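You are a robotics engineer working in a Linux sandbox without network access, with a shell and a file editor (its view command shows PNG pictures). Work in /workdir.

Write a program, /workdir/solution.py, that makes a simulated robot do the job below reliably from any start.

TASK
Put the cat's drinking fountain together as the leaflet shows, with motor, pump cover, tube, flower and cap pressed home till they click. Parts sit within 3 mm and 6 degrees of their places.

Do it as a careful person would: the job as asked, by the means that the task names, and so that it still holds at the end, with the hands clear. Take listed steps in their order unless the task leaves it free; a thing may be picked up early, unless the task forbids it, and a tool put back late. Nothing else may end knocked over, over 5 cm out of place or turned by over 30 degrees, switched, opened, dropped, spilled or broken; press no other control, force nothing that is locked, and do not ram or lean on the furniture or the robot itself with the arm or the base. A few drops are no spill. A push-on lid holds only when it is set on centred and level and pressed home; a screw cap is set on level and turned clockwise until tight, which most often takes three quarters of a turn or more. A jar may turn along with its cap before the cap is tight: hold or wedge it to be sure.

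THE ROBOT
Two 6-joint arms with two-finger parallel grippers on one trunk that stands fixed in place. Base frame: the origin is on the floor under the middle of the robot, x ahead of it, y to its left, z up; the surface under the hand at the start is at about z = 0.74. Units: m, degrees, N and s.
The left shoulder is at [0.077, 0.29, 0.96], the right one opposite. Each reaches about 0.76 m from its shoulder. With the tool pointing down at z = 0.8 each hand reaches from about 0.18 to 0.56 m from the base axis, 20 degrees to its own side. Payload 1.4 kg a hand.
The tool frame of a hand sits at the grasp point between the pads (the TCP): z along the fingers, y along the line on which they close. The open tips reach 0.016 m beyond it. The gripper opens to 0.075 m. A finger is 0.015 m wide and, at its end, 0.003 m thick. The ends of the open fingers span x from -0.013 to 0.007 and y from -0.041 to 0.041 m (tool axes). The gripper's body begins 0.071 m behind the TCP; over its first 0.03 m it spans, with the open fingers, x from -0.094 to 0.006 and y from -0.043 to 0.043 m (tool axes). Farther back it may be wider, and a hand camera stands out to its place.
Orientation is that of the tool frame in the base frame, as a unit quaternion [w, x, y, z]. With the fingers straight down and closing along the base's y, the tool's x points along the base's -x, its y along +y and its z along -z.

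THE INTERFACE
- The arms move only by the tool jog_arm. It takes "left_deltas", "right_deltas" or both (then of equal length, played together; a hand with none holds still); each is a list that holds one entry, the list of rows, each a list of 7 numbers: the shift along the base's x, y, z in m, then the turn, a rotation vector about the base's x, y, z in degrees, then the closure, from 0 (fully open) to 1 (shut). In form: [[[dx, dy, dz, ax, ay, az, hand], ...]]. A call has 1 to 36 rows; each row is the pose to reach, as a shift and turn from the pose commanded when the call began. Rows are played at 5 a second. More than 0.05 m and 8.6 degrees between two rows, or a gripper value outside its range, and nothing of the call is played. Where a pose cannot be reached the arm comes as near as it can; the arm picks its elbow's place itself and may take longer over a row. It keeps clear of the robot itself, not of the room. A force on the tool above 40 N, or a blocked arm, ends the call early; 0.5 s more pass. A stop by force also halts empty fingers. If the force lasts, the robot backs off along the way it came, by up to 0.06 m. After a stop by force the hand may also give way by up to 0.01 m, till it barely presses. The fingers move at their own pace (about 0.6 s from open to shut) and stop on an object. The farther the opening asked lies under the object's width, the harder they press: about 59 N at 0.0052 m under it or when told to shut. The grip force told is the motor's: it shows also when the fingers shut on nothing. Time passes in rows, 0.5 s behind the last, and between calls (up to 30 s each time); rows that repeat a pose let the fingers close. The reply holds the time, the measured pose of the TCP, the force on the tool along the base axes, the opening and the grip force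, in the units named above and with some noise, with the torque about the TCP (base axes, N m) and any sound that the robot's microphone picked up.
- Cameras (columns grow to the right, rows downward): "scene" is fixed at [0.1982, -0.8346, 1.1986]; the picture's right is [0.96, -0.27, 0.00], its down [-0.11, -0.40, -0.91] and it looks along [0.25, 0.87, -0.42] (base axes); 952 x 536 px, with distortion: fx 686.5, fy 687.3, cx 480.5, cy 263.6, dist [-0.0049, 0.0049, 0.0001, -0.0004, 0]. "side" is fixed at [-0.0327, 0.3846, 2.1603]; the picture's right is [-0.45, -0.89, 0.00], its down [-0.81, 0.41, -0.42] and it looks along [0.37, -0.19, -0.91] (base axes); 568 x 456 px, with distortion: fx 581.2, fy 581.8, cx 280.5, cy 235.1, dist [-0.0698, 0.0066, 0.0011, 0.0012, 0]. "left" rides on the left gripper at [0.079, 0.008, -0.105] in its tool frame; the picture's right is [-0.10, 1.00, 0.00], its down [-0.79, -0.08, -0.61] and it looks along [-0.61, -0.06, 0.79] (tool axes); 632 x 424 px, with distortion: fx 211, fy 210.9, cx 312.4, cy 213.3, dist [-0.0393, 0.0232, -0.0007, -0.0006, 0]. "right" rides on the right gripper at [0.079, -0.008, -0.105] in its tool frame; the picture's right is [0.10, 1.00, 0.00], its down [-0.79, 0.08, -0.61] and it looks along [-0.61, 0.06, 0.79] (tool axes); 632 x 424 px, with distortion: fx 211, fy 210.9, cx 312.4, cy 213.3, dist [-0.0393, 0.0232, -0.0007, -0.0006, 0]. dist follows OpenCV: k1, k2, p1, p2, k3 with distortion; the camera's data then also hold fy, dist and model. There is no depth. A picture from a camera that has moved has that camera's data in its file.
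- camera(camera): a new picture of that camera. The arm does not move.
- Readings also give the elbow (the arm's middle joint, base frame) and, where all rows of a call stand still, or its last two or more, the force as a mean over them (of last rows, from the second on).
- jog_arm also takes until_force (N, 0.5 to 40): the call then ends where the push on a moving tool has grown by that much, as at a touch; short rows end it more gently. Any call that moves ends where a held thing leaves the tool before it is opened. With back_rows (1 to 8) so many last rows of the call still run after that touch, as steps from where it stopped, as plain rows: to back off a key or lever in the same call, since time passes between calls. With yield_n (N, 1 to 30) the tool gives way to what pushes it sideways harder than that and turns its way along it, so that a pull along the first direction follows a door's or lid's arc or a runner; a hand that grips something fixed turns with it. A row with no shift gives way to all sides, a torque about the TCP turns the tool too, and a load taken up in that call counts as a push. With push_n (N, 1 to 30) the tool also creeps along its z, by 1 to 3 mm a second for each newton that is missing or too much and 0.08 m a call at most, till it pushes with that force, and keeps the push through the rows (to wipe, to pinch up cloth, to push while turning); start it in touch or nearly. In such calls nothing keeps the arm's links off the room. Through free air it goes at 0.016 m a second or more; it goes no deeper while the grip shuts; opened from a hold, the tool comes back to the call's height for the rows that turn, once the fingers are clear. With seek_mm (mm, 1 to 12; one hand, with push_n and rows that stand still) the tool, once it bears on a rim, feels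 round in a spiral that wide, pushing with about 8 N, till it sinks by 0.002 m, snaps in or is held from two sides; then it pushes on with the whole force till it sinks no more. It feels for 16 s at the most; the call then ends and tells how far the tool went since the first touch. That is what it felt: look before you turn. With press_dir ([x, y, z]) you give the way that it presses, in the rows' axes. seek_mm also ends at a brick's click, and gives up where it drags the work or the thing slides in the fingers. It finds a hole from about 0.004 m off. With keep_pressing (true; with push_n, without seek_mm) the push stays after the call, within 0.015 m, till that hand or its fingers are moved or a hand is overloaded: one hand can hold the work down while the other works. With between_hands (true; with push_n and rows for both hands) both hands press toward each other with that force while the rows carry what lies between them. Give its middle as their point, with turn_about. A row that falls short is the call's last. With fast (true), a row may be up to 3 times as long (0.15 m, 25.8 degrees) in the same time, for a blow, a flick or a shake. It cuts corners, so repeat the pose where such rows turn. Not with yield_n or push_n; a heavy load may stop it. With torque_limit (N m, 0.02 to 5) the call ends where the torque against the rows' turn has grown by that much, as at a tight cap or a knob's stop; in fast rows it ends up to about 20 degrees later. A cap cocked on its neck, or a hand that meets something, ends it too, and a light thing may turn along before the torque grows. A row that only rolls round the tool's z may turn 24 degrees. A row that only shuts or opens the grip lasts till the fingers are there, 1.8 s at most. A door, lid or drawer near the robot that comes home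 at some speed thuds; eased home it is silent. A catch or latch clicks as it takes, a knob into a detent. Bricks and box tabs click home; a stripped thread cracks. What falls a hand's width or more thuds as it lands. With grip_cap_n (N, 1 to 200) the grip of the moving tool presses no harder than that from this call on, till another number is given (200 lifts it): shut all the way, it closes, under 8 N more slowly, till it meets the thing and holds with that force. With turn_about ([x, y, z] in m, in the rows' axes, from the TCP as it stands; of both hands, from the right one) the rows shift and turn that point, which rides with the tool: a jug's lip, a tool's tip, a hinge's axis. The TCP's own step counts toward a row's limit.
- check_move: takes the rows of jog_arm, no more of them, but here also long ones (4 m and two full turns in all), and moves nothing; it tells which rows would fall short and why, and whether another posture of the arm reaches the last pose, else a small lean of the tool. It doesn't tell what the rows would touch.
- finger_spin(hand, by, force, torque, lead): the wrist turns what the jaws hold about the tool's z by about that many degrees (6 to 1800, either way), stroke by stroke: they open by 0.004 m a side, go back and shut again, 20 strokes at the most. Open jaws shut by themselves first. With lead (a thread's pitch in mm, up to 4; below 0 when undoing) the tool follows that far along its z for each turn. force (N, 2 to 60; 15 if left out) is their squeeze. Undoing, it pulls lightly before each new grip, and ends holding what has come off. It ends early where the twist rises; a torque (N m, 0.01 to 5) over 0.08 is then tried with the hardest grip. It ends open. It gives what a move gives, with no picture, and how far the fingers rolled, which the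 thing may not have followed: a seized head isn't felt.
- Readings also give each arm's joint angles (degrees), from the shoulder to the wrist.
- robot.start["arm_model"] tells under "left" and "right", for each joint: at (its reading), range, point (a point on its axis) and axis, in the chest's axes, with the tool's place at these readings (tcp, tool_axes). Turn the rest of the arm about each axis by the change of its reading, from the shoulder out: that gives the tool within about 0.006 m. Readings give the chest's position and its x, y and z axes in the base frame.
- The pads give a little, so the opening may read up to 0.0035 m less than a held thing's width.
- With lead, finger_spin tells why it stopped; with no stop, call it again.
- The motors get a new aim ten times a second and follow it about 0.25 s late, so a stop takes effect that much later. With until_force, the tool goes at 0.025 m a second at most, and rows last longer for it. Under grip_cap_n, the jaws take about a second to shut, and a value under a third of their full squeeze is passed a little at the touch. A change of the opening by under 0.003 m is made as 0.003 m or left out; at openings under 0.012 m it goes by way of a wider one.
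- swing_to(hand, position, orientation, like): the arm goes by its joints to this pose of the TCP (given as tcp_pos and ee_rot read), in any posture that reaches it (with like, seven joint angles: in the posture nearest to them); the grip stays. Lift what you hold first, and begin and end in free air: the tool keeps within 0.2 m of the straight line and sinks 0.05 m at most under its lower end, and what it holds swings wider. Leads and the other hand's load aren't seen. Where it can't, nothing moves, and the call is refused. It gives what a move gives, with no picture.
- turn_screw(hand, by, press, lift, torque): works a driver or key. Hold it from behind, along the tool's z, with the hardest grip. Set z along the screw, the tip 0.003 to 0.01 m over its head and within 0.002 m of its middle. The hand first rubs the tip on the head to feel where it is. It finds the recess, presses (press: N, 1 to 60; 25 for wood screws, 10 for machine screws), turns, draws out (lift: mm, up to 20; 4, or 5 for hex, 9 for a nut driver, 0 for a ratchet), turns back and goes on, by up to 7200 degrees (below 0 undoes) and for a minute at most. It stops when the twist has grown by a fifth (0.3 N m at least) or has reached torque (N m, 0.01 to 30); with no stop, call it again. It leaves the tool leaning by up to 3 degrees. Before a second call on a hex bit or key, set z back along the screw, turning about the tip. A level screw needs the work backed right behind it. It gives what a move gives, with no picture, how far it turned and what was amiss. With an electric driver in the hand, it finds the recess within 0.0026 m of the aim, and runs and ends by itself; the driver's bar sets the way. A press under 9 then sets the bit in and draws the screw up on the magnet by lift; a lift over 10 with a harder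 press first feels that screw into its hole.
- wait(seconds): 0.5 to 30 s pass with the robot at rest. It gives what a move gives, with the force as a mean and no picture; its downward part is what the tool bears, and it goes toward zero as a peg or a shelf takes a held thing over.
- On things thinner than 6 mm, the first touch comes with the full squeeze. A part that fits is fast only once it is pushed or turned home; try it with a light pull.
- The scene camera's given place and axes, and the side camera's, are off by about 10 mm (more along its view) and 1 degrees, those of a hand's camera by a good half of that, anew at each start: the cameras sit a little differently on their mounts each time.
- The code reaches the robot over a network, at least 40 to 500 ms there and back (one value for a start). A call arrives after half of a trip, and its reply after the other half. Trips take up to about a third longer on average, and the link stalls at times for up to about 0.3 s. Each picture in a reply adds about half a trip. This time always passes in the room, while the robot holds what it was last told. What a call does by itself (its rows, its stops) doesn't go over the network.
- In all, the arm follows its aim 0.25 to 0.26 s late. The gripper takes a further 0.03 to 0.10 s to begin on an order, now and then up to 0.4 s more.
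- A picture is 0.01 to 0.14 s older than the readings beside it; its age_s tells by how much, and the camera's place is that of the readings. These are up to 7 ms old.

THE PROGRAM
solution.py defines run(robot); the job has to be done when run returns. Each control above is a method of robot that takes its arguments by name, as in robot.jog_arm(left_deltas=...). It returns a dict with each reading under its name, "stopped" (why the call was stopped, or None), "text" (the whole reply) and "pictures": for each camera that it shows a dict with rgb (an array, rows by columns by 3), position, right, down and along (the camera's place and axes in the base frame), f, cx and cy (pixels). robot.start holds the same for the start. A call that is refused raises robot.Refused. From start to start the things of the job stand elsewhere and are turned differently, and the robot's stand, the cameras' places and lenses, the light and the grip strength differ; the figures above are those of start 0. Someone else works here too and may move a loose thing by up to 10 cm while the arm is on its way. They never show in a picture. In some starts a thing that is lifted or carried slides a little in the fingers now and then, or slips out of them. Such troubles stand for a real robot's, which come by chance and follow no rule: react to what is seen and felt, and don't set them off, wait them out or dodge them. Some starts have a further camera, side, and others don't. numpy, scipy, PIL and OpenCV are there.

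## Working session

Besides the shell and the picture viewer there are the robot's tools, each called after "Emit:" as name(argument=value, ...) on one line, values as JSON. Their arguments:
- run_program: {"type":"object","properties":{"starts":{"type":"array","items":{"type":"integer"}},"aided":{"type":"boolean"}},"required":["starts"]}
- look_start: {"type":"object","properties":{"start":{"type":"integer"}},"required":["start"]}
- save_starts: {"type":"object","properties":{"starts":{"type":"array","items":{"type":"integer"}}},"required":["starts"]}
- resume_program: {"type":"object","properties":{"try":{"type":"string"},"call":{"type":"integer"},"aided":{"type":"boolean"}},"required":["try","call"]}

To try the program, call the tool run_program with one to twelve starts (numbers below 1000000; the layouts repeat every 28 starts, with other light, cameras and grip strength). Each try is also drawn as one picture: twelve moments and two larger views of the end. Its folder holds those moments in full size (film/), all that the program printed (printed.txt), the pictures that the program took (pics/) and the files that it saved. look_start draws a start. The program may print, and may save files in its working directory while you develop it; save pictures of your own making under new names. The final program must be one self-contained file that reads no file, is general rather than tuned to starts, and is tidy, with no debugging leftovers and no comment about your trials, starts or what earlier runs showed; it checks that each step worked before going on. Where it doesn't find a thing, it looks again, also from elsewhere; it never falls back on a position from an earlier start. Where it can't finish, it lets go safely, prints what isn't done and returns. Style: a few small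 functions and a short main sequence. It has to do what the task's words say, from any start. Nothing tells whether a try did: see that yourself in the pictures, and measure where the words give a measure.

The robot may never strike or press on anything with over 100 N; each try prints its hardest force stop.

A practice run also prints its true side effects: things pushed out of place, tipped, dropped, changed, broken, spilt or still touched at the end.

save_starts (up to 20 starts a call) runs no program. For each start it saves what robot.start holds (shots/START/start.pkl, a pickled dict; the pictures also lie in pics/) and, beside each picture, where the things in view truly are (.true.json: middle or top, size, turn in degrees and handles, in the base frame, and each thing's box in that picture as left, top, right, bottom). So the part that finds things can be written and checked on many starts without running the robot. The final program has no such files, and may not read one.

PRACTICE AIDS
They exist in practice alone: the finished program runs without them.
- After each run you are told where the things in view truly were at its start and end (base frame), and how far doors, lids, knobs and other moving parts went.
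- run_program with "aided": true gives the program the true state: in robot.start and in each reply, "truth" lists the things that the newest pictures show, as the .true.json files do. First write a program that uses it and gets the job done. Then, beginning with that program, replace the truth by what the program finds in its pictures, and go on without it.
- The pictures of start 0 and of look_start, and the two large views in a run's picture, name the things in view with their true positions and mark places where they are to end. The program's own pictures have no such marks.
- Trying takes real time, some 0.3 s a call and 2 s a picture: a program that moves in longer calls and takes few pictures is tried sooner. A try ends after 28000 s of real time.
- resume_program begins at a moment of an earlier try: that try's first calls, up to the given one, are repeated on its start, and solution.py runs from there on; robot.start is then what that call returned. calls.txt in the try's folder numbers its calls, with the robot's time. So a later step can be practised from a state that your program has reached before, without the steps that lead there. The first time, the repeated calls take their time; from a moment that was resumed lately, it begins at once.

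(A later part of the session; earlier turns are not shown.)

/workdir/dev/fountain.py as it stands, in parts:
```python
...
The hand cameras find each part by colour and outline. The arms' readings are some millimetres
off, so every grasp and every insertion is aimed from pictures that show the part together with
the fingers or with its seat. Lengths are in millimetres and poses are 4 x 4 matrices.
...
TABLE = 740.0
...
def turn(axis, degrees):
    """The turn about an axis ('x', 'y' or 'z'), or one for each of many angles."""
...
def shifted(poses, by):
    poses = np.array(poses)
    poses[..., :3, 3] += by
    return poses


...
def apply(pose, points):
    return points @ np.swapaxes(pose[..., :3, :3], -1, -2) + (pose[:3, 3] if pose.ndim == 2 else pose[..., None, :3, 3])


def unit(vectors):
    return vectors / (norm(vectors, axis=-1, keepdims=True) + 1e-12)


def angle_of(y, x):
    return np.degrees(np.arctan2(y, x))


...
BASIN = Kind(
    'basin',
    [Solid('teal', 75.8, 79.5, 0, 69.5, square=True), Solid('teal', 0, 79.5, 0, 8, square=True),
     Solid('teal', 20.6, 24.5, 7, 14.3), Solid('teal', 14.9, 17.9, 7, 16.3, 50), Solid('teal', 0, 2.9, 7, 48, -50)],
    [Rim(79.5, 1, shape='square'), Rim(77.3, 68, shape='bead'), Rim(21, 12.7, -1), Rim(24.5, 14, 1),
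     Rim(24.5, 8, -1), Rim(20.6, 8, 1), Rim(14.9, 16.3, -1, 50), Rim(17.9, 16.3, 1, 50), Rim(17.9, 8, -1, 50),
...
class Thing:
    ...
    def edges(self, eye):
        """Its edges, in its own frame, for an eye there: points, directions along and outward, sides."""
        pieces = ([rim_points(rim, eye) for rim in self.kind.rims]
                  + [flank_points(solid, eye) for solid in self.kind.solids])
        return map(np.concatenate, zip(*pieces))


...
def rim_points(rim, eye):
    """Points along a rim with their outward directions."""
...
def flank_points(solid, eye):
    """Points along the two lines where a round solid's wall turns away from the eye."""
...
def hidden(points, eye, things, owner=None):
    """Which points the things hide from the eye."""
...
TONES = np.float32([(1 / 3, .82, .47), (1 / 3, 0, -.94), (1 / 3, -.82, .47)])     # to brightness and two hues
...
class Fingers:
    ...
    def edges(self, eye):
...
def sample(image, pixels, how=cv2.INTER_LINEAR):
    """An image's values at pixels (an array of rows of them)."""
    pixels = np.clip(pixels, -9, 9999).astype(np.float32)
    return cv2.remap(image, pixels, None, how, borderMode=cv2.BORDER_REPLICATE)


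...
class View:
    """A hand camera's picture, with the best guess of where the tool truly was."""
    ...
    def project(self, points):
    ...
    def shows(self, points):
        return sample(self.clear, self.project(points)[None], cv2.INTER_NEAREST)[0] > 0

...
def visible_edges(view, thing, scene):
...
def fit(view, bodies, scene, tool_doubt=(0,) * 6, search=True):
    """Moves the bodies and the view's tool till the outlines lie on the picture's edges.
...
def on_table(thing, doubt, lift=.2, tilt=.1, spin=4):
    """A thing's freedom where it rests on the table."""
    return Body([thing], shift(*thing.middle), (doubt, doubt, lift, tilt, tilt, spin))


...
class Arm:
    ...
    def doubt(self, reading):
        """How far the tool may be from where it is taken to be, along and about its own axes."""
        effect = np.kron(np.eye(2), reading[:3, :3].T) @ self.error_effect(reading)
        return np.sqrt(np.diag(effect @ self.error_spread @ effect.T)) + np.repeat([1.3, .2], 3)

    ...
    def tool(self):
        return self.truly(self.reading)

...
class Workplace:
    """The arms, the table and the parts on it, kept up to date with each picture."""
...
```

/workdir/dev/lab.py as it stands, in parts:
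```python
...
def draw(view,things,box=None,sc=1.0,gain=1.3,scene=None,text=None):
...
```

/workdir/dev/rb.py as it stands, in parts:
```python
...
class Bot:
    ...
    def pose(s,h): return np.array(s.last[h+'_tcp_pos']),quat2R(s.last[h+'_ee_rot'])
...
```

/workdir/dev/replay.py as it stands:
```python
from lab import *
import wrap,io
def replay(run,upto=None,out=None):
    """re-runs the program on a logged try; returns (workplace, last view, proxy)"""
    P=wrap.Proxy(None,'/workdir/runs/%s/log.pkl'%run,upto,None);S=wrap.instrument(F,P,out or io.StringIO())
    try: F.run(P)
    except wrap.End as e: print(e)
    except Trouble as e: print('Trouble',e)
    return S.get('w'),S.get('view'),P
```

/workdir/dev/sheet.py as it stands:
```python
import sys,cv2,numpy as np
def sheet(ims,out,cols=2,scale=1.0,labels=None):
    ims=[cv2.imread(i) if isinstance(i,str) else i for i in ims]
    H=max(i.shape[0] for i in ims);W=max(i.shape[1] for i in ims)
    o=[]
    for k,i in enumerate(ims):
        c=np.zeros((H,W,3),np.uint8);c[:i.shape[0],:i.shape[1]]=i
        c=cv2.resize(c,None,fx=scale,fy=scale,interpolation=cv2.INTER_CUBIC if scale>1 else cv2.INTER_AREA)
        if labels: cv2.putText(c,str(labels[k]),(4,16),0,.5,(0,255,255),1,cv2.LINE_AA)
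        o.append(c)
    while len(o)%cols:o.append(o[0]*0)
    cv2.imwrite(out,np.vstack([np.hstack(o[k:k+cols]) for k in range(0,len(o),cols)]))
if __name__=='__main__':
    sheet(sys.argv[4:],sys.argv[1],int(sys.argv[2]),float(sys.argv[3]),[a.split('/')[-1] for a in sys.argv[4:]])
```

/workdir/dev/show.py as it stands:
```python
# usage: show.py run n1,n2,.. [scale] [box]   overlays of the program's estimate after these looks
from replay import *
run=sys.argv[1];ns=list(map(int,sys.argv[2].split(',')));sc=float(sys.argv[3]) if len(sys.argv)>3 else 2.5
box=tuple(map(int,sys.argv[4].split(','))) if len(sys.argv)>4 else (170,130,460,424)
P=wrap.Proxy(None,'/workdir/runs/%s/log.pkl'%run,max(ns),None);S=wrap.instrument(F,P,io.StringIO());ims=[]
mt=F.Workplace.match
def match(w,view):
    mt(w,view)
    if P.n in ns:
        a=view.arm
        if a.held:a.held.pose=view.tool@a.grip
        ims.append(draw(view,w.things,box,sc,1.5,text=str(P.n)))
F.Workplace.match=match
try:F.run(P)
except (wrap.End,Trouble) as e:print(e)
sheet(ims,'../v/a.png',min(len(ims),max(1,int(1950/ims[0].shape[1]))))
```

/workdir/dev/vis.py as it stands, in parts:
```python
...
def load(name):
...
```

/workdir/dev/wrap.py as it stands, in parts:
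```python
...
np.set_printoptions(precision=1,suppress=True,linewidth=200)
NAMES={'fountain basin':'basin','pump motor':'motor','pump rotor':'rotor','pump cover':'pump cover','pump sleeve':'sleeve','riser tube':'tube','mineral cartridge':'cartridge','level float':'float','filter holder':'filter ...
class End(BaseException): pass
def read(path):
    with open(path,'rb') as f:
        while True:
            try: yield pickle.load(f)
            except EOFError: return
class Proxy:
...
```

```bash
cd /workdir/dev; mkdir -p ds; cat > mkds.py <<'E'
# replays runs with the code they ran with and stores each look with the state before and after it
from replay import *
import copy
def state(w): return dict(f=[(t.kind.name,t.pose.copy()) for t in w.fountain],l=[(t.kind.name,t.pose.copy()) for t in w.loose])
for run in sys.argv[1:]:
    P=wrap.Proxy(None,'/workdir/runs/%s/log.pkl'%run,None,None);out=open('ds/%s.pkl'%run,'wb')
    if not hasattr(F,'_look'):F._look=F.Workplace.look
    def look(w,arm):
        pre=state(w);pre.update(tool=arm.tool,grip=None if arm.held is None else arm.grip.copy(),doubt=arm.doubt(arm.reading))
        v=F._look(w,arm);post=state(w);post.update(tool=v.tool,grip=None if arm.held is None else arm.grip.copy())
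        pic=dict(P.o['pictures'][arm.hand]);pic['rgb']=np.asarray(pic['rgb'],np.uint8)
        fr=sys._getframe(1);names=[]
        while fr and len(names)<3:names.append(fr.f_code.co_name);fr=fr.f_back
        pickle.dump(dict(run=run,n=P.n,hand=arm.hand,pic=pic,mount=arm.mount,width=arm.width,reading=arm.reading,pre=pre,post=post,held=w.loose.index(arm.held) if arm.held else None,truth=P.truth,where=names),out)
        return v
    F.Workplace.look=look
    try:F.run(P)
    except BaseException as e:print(run,P.n,repr(e)[:80])
E
(python mkds.py 015_start{0,19,12,5} | grep -v Trying) & python mkds.py 015_start{2,17,7,9} | grep -v Trying; wait; ls -la ds; python show.py 015_start19 95,103 3 190,110,500,400 | grep -v Trying
```

```text
015_start17 156 Trouble('too many tries')
015_start7 311 End('replay ends at 311: None')
015_start9 381 End('replay ends at 381: None')
015_start19 1456 Trouble('too many tries')
015_start12 261 End('replay ends at 261: None')
015_start5 110 Trouble('too many tries')
total 839620
drwxr-xr-x 2 agent agent      4096 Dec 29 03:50 .
drwxr-xr-x 4 agent agent      4096 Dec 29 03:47 ..
-rw-r--r-- 1 agent agent 199276072 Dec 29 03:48 015_start0.pkl
-rw-r--r-- 1 agent agent  42295088 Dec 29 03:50 015_start12.pkl
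-rw-r--r-- 1 agent agent  25211800 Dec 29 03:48 015_start17.pkl
-rw-r--r-- 1 agent agent 237507800 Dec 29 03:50 015_start19.pkl
-rw-r--r-- 1 agent agent 204153487 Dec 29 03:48 015_start2.pkl
-rw-r--r-- 1 agent agent  26022857 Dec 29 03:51 015_start5.pkl
-rw-r--r-- 1 agent agent  59373872 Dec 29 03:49 015_start7.pkl
-rw-r--r-- 1 agent agent  65882434 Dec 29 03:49 015_start9.pkl
upto
```

View /workdir/v/a.png

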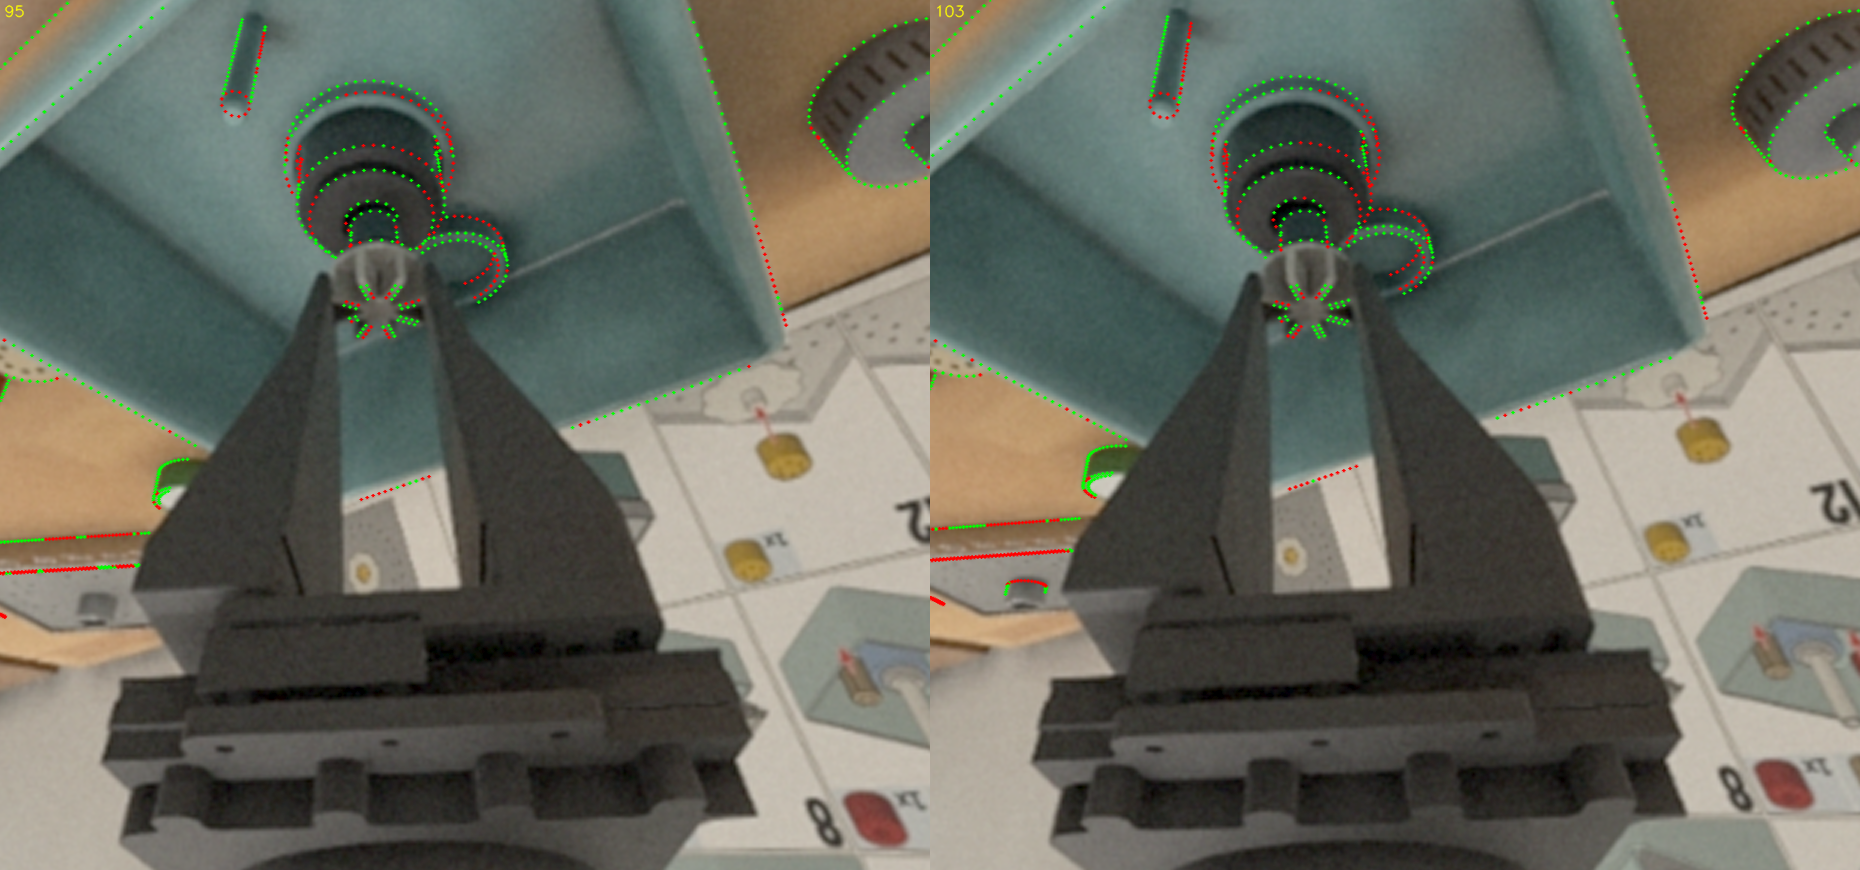

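```bash
cd /workdir/dev; cat > dsl.py <<'E'
from lab import *
import wrap
KINDS={k.name:k for k in NAMES.values()}
def looks(*runs):
    for f in sorted(glob.glob('ds/*.pkl')):
        if runs and not any(r in f for r in runs): continue
        for e in wrap.read(f):
            if e['run']=='015_start19' and e['n']>760: break
            yield e
def things_of(st): return [Thing(KINDS[n],p.copy()) for n,p in st['f']],[Thing(KINDS[n],p.copy()) for n,p in st['l']]
def true_of(e,t):
    c=[u for u in e['truth'] if NAMES.get(u['name']) is t.kind]
    u=min(c,key=lambda u:norm(1000*np.array(u['centre'])-t.middle)) if c else None
    return u if u and norm(1000*np.array(u['centre'])-t.middle)<15 else None
def anchored(e):
    """view and things placed by the truth"""
    f,l=things_of(e['post']);v=View(e['pic'],e['post']['tool'].copy(),e['mount'],e['width']);held=None if e['held'] is None else l[e['held']]
    if held:held.pose=v.tool@e['post']['grip']
    out=[];offs=[]
    for t in f+l:
        u=true_of(e,t)
        if not u or (u['tilt']>3 and t is not held):continue
        if t.lying: continue
        c=1000*np.array(u['centre']);d=c-t.middle
        if u['tilt']==0 and t is not held and t in l: d[2]=TABLE-t.pose[2,3]
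        if t in f and t.kind is not BASIN: d[2]=TABLE+t.kind.home-t.pose[2,3]
        if t.kind is BASIN:d[2]=TABLE-t.pose[2,3]
        offs.append((norm(t.middle-v.eye),d));t.pose=shifted(t.pose,d)
        if t.kind.square:
            dy=(u['yaw']-angle_of(t.pose[1,0],t.pose[0,0])+45)%90-45;t.pose=t.pose@turn('z',dy)
        out.append(t)
    if offs:v.tool=shifted(v.tool,min(offs,key=lambda o:o[0])[1])
    return v,out,held,f+l
def ids(t,eye):
    n=[len(rim_points(r,eye)[0]) for r in t.kind.rims]+[len(flank_points(s,eye)[0]) for s in t.kind.solids]
    return np.repeat(np.arange(len(n)),n)
E
cat > prof.py <<'E'
# unwrapped mean colour profiles across each rim
from dsl import *
import collections
S=collections.defaultdict(lambda:np.zeros((9,41,6)));steps=np.arange(-20,21)*.25
for e in looks(*sys.argv[1:]):
    v,T,held,scene=anchored(e);T=[t for t in T if norm(t.middle-v.eye)<330]
    if len(T)<2:continue
    m=fit(v,[on_table(t,.4,.3,.1 if t is not held else 1,.3 if t.kind.square else 4) for t in T],scene,(2,2,2,.4,.4,.4))
    rgb=v.rgb/v.rgb.mean()
    for t in T:
        if norm(t.middle-v.eye)>220 or m[t].count<20 or m[t].share<.5:continue
        eye=apply(inv(t.pose),v.eye);p,al,ow,sd=t.edges(eye);i=ids(t,eye)
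        W=apply(t.pose,p);keep=v.shows(W);keep[keep]=~hidden(W[keep],v.eye,scene,t)
        if not keep.any():continue
        E=visible_edges(v,t,scene);p,ow,i,W=p[keep],ow[keep],i[keep],W[keep]
        mm=norm(W-v.eye,axis=1)/211
        prof=sample(rgb,v.project(W)[:,None]+E.normals[:,None]*steps[:,None]/.6,cv2.INTER_CUBIC)
        g=np.gradient(prof@TONES,axis=1)
        az=np.degrees(np.arccos(np.clip((unit((eye-p)[:,:2])*ow[:,:2]).sum(1),-1,1)));b=np.minimum(az/20,8).astype(int)
        val=np.concatenate([prof,norm(g,axis=-1,keepdims=True),g[...,:1],np.ones(g.shape[:2]+(1,))],-1)
        for k in set(i): np.add.at(S[t.kind.name,k],b[i==k],val[i==k])
pickle.dump(dict(S),open('prof.pkl','wb'))
E
cat > prof2.py <<'E'
from dsl import *
S=pickle.load(open('prof.pkl','rb'));ims=[]
for (n,k) in sorted(S):
    if not any(a in n for a in sys.argv[1:]):continue
    K=KINDS[n];s=S[n,k];c=s[...,5:];m=s/np.maximum(c,1)*(c>15)
    if n=='filter holder' and k>7 and k<len(K.rims):continue
    col=np.clip(m[...,2::-1]*130,0,255);g=np.clip(np.stack([m[...,3]*2500-np.maximum(m[...,4],0)*2500,m[...,3]*2500-abs(m[...,4])*1800,m[...,3]*2500-np.maximum(-m[...,4],0)*2500],-1),0,255)
    im=cv2.resize(np.vstack([col,g]).astype(np.uint8),None,fx=4,fy=7,interpolation=0);im[::3,82]=(0,255,0)
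    lab='%s %s'%(n[-6:],('r%g h%g s%d x%d'%K.rims[k][:4] if k<len(K.rims) else 'flank %g'%K.solids[k-len(K.rims)].outer))
    im=cv2.copyMakeBorder(im,14,2,2,2,0);cv2.putText(im,lab,(1,10),0,.36,(255,255,255),1,cv2.LINE_AA);ims.append(im)
sheet(ims,'../v/a.png',9)
E
time python prof.py; python prof2.py basin motor rotor cover sleeve tube cartridge float
```

```text
real	1m20.343s
user	1m19.900s
sys	0m0.340s
```

View /workdir/v/a.png

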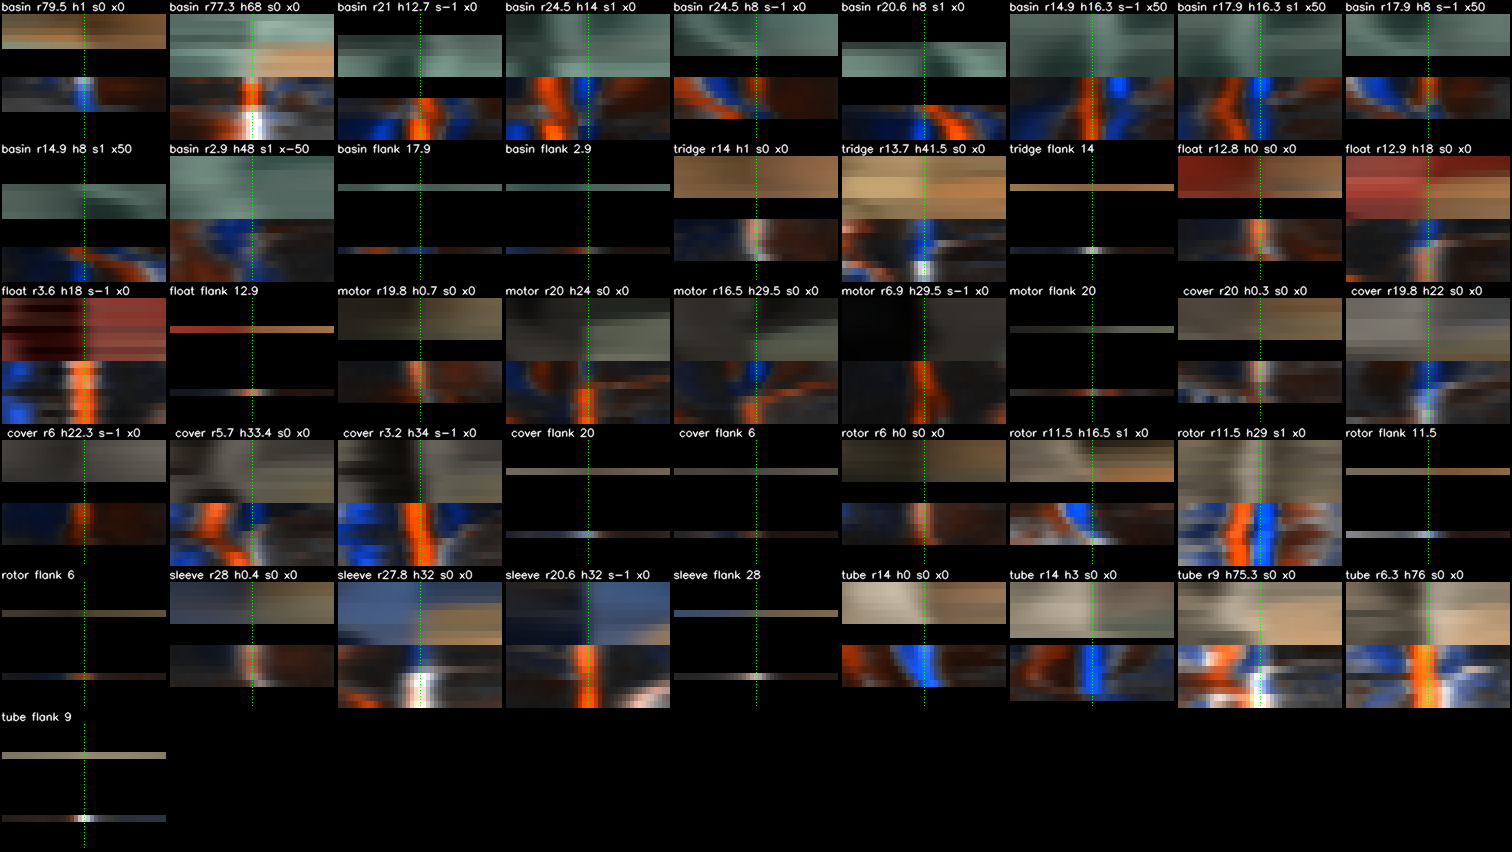

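```bash
cd /workdir/dev; python prof2.py filter dish flower cap; cp ../v/a.png ../v/b.png; cat > sh2.py <<'E'
from dsl import *
run=sys.argv[1];ns=list(map(int,sys.argv[2].split(',')));sc=float(sys.argv[3]);box=tuple(map(int,sys.argv[4].split(',')));ims=[];raw=len(sys.argv)>5
for e in looks(run):
    if ns and e['n']>=ns[0]:
        ns.pop(0);f,l=things_of(e['post']);v=View(e['pic'],e['post']['tool'],e['mount'],e['width'])
        if e['held'] is not None:l[e['held']].pose=v.tool@e['post']['grip']
        ims.append(draw(v,[] if raw else f+l,box,sc,1.3,text=str(e['n'])))
sheet(ims,'../v/a.png',min(len(ims),max(1,int(1950/ims[0].shape[1]))))
E
grep -n "LINE_UP\|SINK\|seated\|PICK" ../runs/015_start0/trace.txt | tail -32 | cut -d: -f2 | cut -c1-24 | tr '\n' ';'
```

```text
#675 PICK  right filter[;#693 LINE_UP  right [38.;#709 SINK right 802.0 16;#725  seated filter off ;#725 PICK  right dish[ 5;#735 LINE_UP  right [ 0.;#745 SINK right 810.0 16;#749 LINE_UP  right [ 0.;#775 SINK right 810.0 16;#780 LINE_UP  right [ 0.;#805 SINK right 810.0 16;#826  seated dish off [ ;#826 PICK  right flower[;#836 LINE_UP  right [  0;#846 SINK right 855.0 36;#850 LINE_UP  right [  0;#875 SINK right 855.0 36;#879 LINE_UP  right [  0;#886 SINK right 855.0 36;#889 LINE_UP  right [  0;#903 SINK right 855.0 36;#909 SINK right 740.0 4;#927 PICK  left flower[3;#937 LINE_UP  left [ -0.;#953 SINK left 855.0 36;#970  seated flower off ;#970 PICK  right cap[ 36;#981 LINE_UP  right [  0;#1001 SINK right 874.0 3;#1005 LINE_UP  right [  ;#1026 SINK right 874.0 3;#1045  seated cap off [0;
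```

View /workdir/v/b.png

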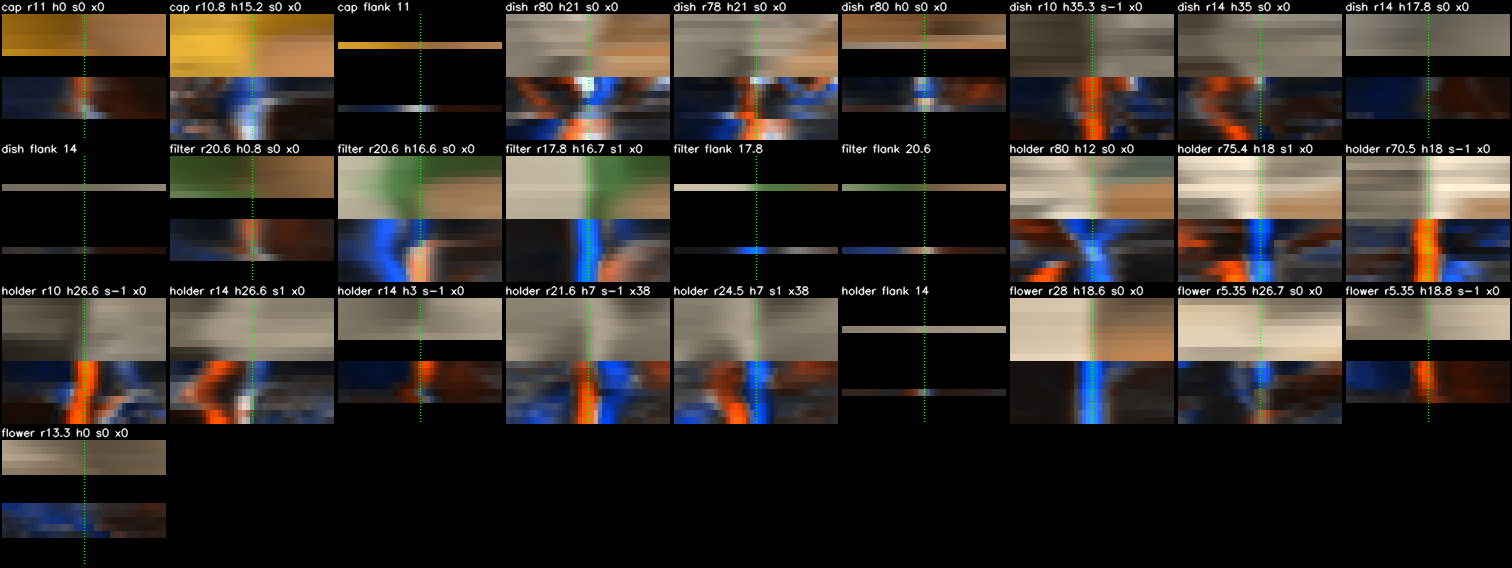

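```bash
cd /workdir/dev; python sh2.py 015_start0 731,745,826,846,970,1001 2.1 160,90,465,390 raw; ./p 015_start0 844 850 150| sed 's/corr \[[^]]*\]//';./p 015_start0 953 966 150 | sed 's/corr \[[^]]*\]//'; ./p 015_start0 1001 1004 150;./p 015_start0 1026 1041 150
```

```text
#844 jog r steer [494.4 24. 913.7] lag [-1.7 1.6 1.6] F -1.0 w 9.5 relerr [-3.7 -18.5 0.8] foot 136.2/135 tilt 0.2/1
#845 jog r steer [493.5 23.2 911.2] lag [-1.6 1.3 1.6] F 0.6 w 9.5 relerr [-2.7 -17.5 0.3] foot 133.7/133 tilt 0.6/2
#846 follow basin [498.7 26.5 775.4] -> [498.7 26.5 775.4] true off [6.3 12.5 -0.4]
#846 look r  held 0.74 relerr [-2.8 -17.6 0.4] foot 133.6/133 tilt 0.7/2 
#846 SINK right 855.0 36
#847 jog r sink [493.9 23.3 907.7] lag [-1.2 1.4 5.1] F 6.5 w 9.5 relerr [-3.3 -17.7 0.9] foot 130.1/130 tilt 0.6/1
#848 jog r sink [493.3 23.4 905.8] lag [-1.8 1.5 10.3] F 12.6 w 9.5 relerr [-2.8 -17.9 2.7] foot 128.4/130 tilt 0.4/1
#849 jog r unload [494. 23.7 906.6] lag [-1.1 1.8 5.4] F 4.8 w 9.5 relerr [-3.5 -18.2 1.9] foot 129.2/130 tilt 0.5/1
#850 jog r unload [493.7 24. 907.1] lag [-1.4 2.2 3.7] F 2.2 w 9.5 relerr [-3.2 -18.6 1.4] foot 129.7/130 tilt 0.5/1
#850 LINE_UP right [0. 0. 115.]
#953 look l  held 0.80 relerr [0.4 -0.6 2.1] foot 133.1/134 tilt 0.7/1 basi 436/75
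#953 SINK left 855.0 36
#954 jog l sink [494.4 38.1 904.9] lag [-1.5 1.1 -1.8] F -0.3 w 9.5 relerr [-0.1 -0.9 2.6] foot 126.6/128 tilt 0.6/1
#955 jog l sink [494. 38.2 900.] lag [-1.9 1.1 -0.9] F 0.3 w 9.5 relerr [0.4 -0.8 2.5] foot 121.7/123 tilt 0.7/1
#956 jog l sink [494.1 38.4 897.6] lag [-1.7 1.4 -0.] F 0.4 w 9.5 relerr [0.1 -1.1 2.] foot 119.2/121 tilt 0.6/1
#957 jog l sink [494.2 38.5 894.9] lag [-1.6 1.5 -0.1] F 1.9 w 9.5 relerr [0.1 -1.2 2.6] foot 116.6/118 tilt 0.6/1
#958 jog l sink [494.3 38.8 894.4] lag [-1.5 1.8 1.9] F 6.3 w 9.5 relerr [-0. -1.4 3.1] foot 116.1/118 tilt 0.7/0
#959 jog l sink [494.3 37.8 893.9] lag [-1.6 0.8 3.8] F 8.4 w 9.5 relerr [-0.1 -0.4 3.6] foot 115.6/118 tilt 0.7/0
#960 jog l sink [494.5 38.1 893.4] lag [-1.4 1.1 5.8] F 10.6 w 9.5 relerr [0.6 -0.7 4.1] foot 115.1/118 tilt 0.7/0
#961 jog l sink [494.2 37.7 892.6] lag [-1.7 0.7 7.5] F 12.5 w 9.5 relerr [0.8 -0.2 4.8] foot 114.3/118 tilt 0.9/0
#962 jog l sink [494.3 38. 892.2] lag [-1.6 1. 9.6] F 14.2 w 9.5 relerr [0.7 -1.5 5.2] foot 114.0/118 tilt 1.0/0
#963 jog l sink [494.3 38.2 891.6] lag [-1.6 1.2 11.5] F 18.1 w 9.5 relerr [0.7 -1.7 5.8] foot 113.4/118 tilt 1.0/0
#964 jog l sink [494.4 37.9 891.] lag [-1.5 0.9 13.4] F 20.3 w 9.5 relerr [0.5 -1.4 6.4] foot 112.8/118 tilt 1.2/1
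#965 jog l sink [498.7 35.3 890.5] lag [2.9 -1.7 15.3] F 20.1 w 9.5 relerr [-0.3 -0.5 6.7] foot 112.5/116 tilt 2.4/3 heard: snap, pop
#966 jog l unload [499.1 35.5 892.3] lag [3.2 -1.5 7.9] F 8.5 w 9.5 relerr [-0.5 -0.8 5.] foot 114.2/116 tilt 2.0/4
#1001 look r corr [0.1 -0. 0.2 -0.1 0.2 0.] held 0.89 relerr [0.9 -0.4 1.8] foot 147.0/147 tilt 0.4/3 basi 430/60
#1001 SINK right 874.0 36
#1002 jog r sink [501.8 35.9 904.] lag [1.2 2.9 5.3] F 4.1 w 20.7 relerr [0.7 -0.1 1.9] foot 144.9/145 tilt 0.4/4
#1003 jog r sink [503.3 37.6 902.6] lag [2.6 4.5 9.5] F 9.2 w 20.7 relerr [1.1 -0.9 3.3] foot 143.5/145 tilt 1.0/5
#1004 jog r unload [502.9 37.6 903.7] lag [2.3 4.6 6.4] F 5.9 w 20.7 relerr [1.5 -0.8 2.1] foot 144.7/145 tilt 0.8/4
#1026 look r corr [-0.1 0.1 0.1 -0.2 0.1 0.] held 0.89 relerr [-0.4 -1.5 2.3] foot 145.5/147 tilt 0.5/3 basi 429/61
#1026 SINK right 874.0 36
#1027 jog r sink [498.4 34.6 900.4] lag [-1.6 1.4 0.6] F 0.1 w 20.7 relerr [0.7 -1.9 2.3] foot 141.5/142 tilt 0.3/3
#1028 jog r sink [498.5 34.5 896.1] lag [-1.5 1.3 0.1] F 1.1 w 20.7 relerr [0.6 -1.8 2.6] foot 137.2/138 tilt 0.4/3
#1029 jog r sink [499.5 35.7 895.5] lag [-0.6 2.5 2.1] F 4.5 w 20.7 relerr [0.5 -2. 3.2] foot 136.6/138 tilt 0.3/4
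#1030 jog r sink [500.2 36.5 895.1] lag [0.1 3.3 4.2] F 5.5 w 20.7 relerr [0.8 -1.9 3.6] foot 136.2/138 tilt 0.5/4
#1031 jog r sink [501.3 37. 894.] lag [1.2 3.8 5.6] F 8.2 w 20.7 relerr [0.7 -1.4 3.7] foot 135.1/137 tilt 0.7/4
#1032 jog r sink [501.4 36.8 893.4] lag [1.3 3.6 7.6] F 7.8 w 20.7 relerr [0.5 -1.2 4.2] foot 134.6/137 tilt 1.0/5
#1033 jog r sink [501.5 37. 892.9] lag [1.4 3.8 9.6] F 10.2 w 20.7 relerr [0.4 -1.4 4.7] foot 134.1/137 tilt 1.1/5
#1034 jog r sink [501.5 37.5 892.4] lag [1.4 4.2 11.6] F 13.3 w 20.7 relerr [0.4 -1. 5.2] foot 133.6/137 tilt 1.2/5
#1035 jog r sink [501.6 37.3 891.8] lag [1.5 4. 13.5] F 15.4 w 20.7 relerr [0.3 -0.8 5.8] foot 133.0/137 tilt 1.4/5
#1036 jog r sink [502. 37.4 891.2] lag [1.9 4.1 15.4] F 17.9 w 20.7 relerr [0.8 -0.9 6.4] foot 132.4/137 tilt 1.7/5
#1037 jog r sink [502.3 37.9 890.6] lag [2.2 4.6 17.3] F 19.4 w 20.7 relerr [0.6 -0.5 7.] foot 131.8/137 tilt 1.7/3
#1038 jog r sink [502.5 38.4 889.7] lag [2.3 5.1 19.] F 20.4 w 20.7 relerr [0.3 -1. 7.8] foot 131.0/137 tilt 2.1/2
#1039 jog r sink [502.8 39.5 888.3] lag [2.6 6.2 20.1] F 21.4 w 20.7 relerr [-0. -1.1 8.2] foot 129.6/136 tilt 2.3/3 heard: snap
#1040 jog r unload [502.7 39.8 890.6] lag [2.6 6.5 12.6] F 9.3 w 20.7 relerr [0.1 -1.4 6.] foot 131.8/136 tilt 2.0/4
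#1041 jog r unload [502.8 39.9 891.7] lag [2.7 6.7 9.4] F 5.8 w 20.8 relerr [0. -1.5 4.9] foot 132.9/136 tilt 1.8/4
```

View /workdir/v/a.png

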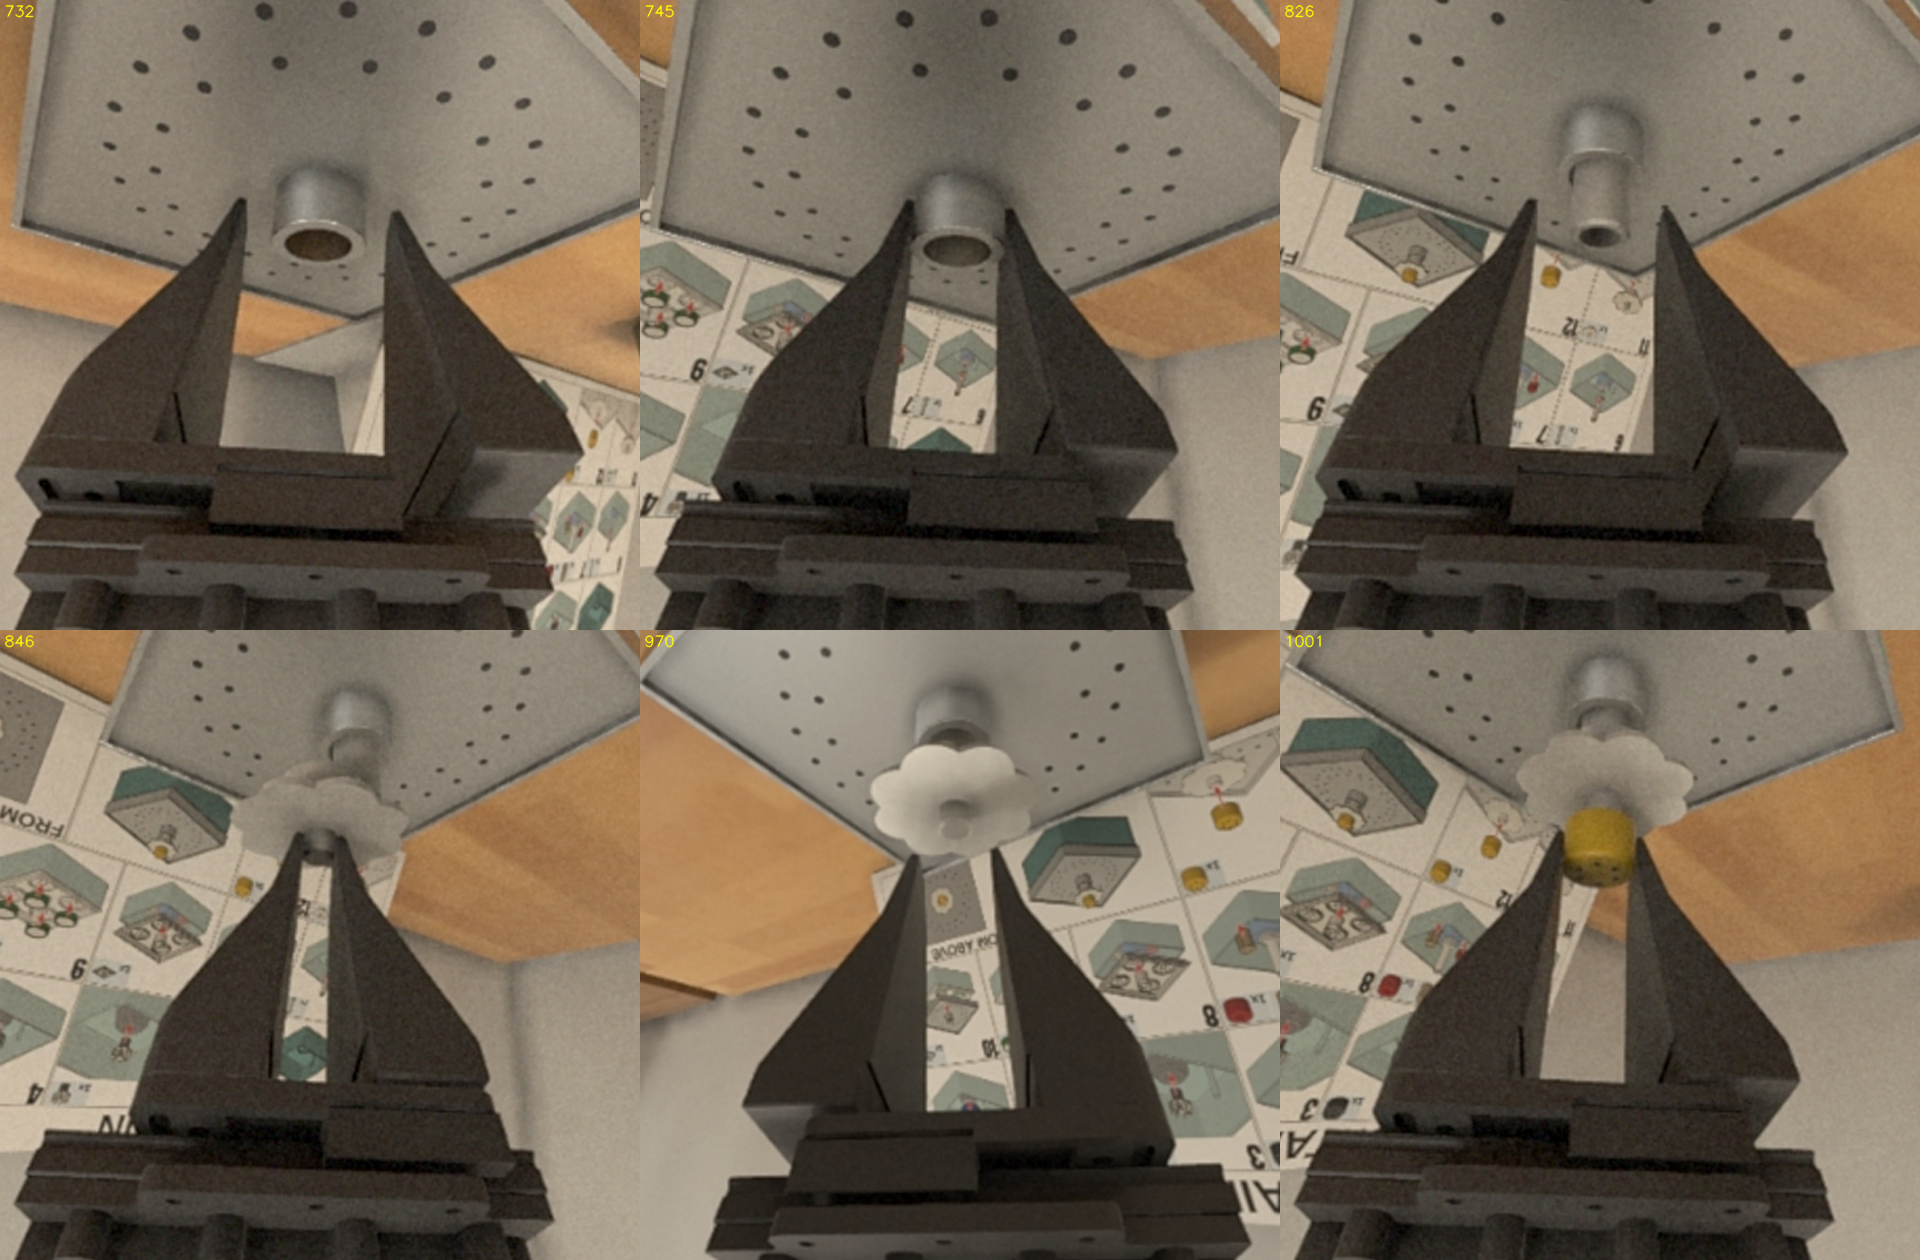

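```bash
cd /workdir/dev; for s in 0 2 19 12 7 9; do echo "== $s"; awk '/INSERT|PICK/{if($2=="PICK")k=$4 $5} /heard/{i=index($0,"F "); print $1,$4,substr(k,1,8),substr($0,i,7),substr($0,index($0,"foot"))}' ../runs/015_start$s/trace.txt | sed 's/  */ /g'; done; python - <<'E'
import wrap,numpy as np
for run,a,b in(('015_start0',962,970),('015_start0',1037,1046)):
  for i,(n,k,o) in enumerate(wrap.read('../runs/%s/log.pkl'%run)):
    if a<=i<=b and i not in(967,968,1041,1042,1043): print(i,[(t['name'][-5:],[round(1000*c) for c in t['centre']],t['tilt']) for t in o.get('truth',[]) if any(s in t['name'] for s in('basin','tube','flower','dish','cover','cap'))],[o.get(h+'_mean force') for h in ('left','right')][a>1000])
E
```

```text
== 0
#74 sink motor[36 F 16.4 foot 4.8/8 tilt 0.8/0 heard: snap
#195 sink pumpcove F 19.8 foot 28.5/32 tilt 0.5/0 heard: snap
#327 sink tube[343 F 17.0 foot 51.2/54 tilt 0.4/0 heard: snap
#965 sink flower[3 F 20.1 foot 112.5/116 tilt 2.4/3 heard: snap, pop
#1039 sink cap[364. F 21.4 foot 129.6/136 tilt 2.3/3 heard: snap
== 2
#152 sink motor[42 F 20.8 foot 2.5/8 tilt 0.6/0 heard: snap
#281 sink pumpcove F 16.5 foot 30.0/32 tilt 0.4/0 heard: snap
#394 sink tube[346 F 16.6 foot 54.2/54 tilt 1.3/1 heard: snap
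#1041 sink flower[4 F 20.4 foot 108.9/117 tilt 0.7/1 heard: snap, pop
#1071 sink cap[362. F 13.8 foot 133.3/136 tilt 1.6/2 heard: snap
== 19
#66 sink motor[43 F 21.7 foot 4.4/8 tilt 0.8/0 heard: snap
#238 sink pumpcove F 17.3 foot 28.6/32 tilt 1.5/0 heard: snap
#337 sink tube[316 F 22.4 foot 52.6/54 tilt 0.4/0 heard: snap
#1150 sink flower[3 F 21.9 foot 105.2/111 tilt 1.3/4 heard: pop
== 12
#76 sink motor[39 F 16.1 foot 4.6/8 tilt 0.2/0 heard: snap
#189 sink pumpcove F 13.8 foot 30.1/32 tilt 0.4/0 heard: snap
== 7
#124 sink motor[42 F 20.3 foot 2.9/8 tilt 0.4/0 heard: snap
#210 sink pumpcove F 22.0 foot 28.2/32 tilt 0.6/0 heard: snap
== 9
#142 sink motor[38 F 21.5 foot 2.4/8 tilt 0.3/0 heard: snap
#245 sink pumpcove F 18.1 foot 28.2/32 tilt 0.4/0 heard: snap
962 [('basin', [505, 39, 775], 0), (' dish', [506, 38, 830], 0), ('cover', [505, 39, 789], 0), (' tube', [505, 39, 832], 0), ('spout', [506, 38, 872], 0), ('r cap', [370, -353, 748], 0)] [-1.15, 1.1, 14.15]
963 [('basin', [505, 39, 775], 0), (' dish', [506, 38, 830], 0), ('cover', [505, 39, 789], 0), (' tube', [505, 39, 832], 0), ('spout', [506, 38, 872], 0), ('r cap', [370, -353, 748], 0)] [-3.07, 1.36, 18.07]
964 [('basin', [505, 39, 775], 0), (' dish', [506, 38, 830], 0), ('cover', [505, 39, 789], 0), (' tube', [505, 39, 832], 0), ('spout', [506, 38, 872], 1), ('r cap', [370, -353, 748], 0)] [-2.83, 1.78, 20.3]
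965 [('basin', [505, 39, 775], 0), (' dish', [508, 37, 830], 0), ('cover', [506, 38, 790], 3), (' tube', [508, 37, 833], 3), ('spout', [510, 36, 872], 3), ('r cap', [370, -353, 748], 0)] [-3.99, 2.67, 20.07]
966 [('basin', [505, 39, 775], 0), (' dish', [508, 37, 831], 0), ('cover', [506, 38, 790], 3), (' tube', [508, 37, 833], 4), ('spout', [510, 36, 872], 4), ('r cap', [370, -353, 748], 0)] [-4.29, 2.29, 8.46]
969 [('basin', [505, 39, 775], 0), (' dish', [506, 38, 830], 0), ('cover', [505, 39, 790], 0), (' tube', [505, 39, 833], 0), ('spout', [505, 38, 872], 0), ('r cap', [370, -353, 748], 0)] [-1.88, 1.61, -0.91]
970 [('basin', [505, 39, 775], 0), (' dish', [506, 38, 830], 0), ('cover', [505, 39, 790], 0), (' tube', [505, 39, 833], 0), ('spout', [505, 38, 872], 0), ('r cap', [370, -353, 748], 0)] None
1037 [('basin', [505, 39, 775], 0), (' dish', [507, 41, 831], 0), ('cover', [506, 39, 790], 3), (' tube', [508, 41, 833], 4), ('spout', [510, 42, 872], 4), ('r cap', [510, 43, 886], 3)] [-2.91, -2.34, 19.35]
1038 [('basin', [505, 39, 775], 0), (' dish', [507, 41, 831], 0), ('cover', [506, 39, 790], 4), (' tube', [508, 41, 833], 4), ('spout', [510, 43, 872], 4), ('r cap', [510, 43, 886], 2)] [-3.29, -3.0, 20.38]
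1039 [('basin', [505, 39, 775], 0), (' dish', [507, 41, 831], 0), ('cover', [506, 39, 790], 4), (' tube', [508, 41, 833], 4), ('spout', [510, 43, 872], 4), ('r cap', [510, 44, 885], 3)] [-5.58, -4.24, 21.35]
1040 [('basin', [505, 39, 775], 0), (' dish', [507, 41, 831], 0), ('cover', [506, 39, 790], 4), (' tube', [508, 41, 833], 4), ('spout', [510, 43, 872], 4), ('r cap', [510, 44, 885], 4)] [-4.3, -3.71, 9.28]
1044 [('basin', [505, 39, 775], 0), (' dish', [505, 40, 830], 0), ('cover', [505, 39, 790], 0), (' tube', [505, 39, 834], 0), ('spout', [505, 40, 872], 0), ('r cap', [506, 40, 885], 0)] [-2.43, -2.1, -0.94]
1045 [('basin', [505, 39, 775], 0), (' dish', [505, 40, 830], 0), ('cover', [505, 39, 790], 0), (' tube', [505, 39, 834], 0), ('spout', [505, 40, 872], 0), ('r cap', [506, 40, 885], 0)] None
1046 [('basin', [505, 39, 775], 0), (' dish', [505, 40, 830], 0), ('cover', [505, 39, 790], 0), (' tube', [505, 39, 834], 0), ('spout', [505, 40, 872], 0), ('r cap', [506, 40, 885], 0)] [0.37, -0.12, -0.28]
```

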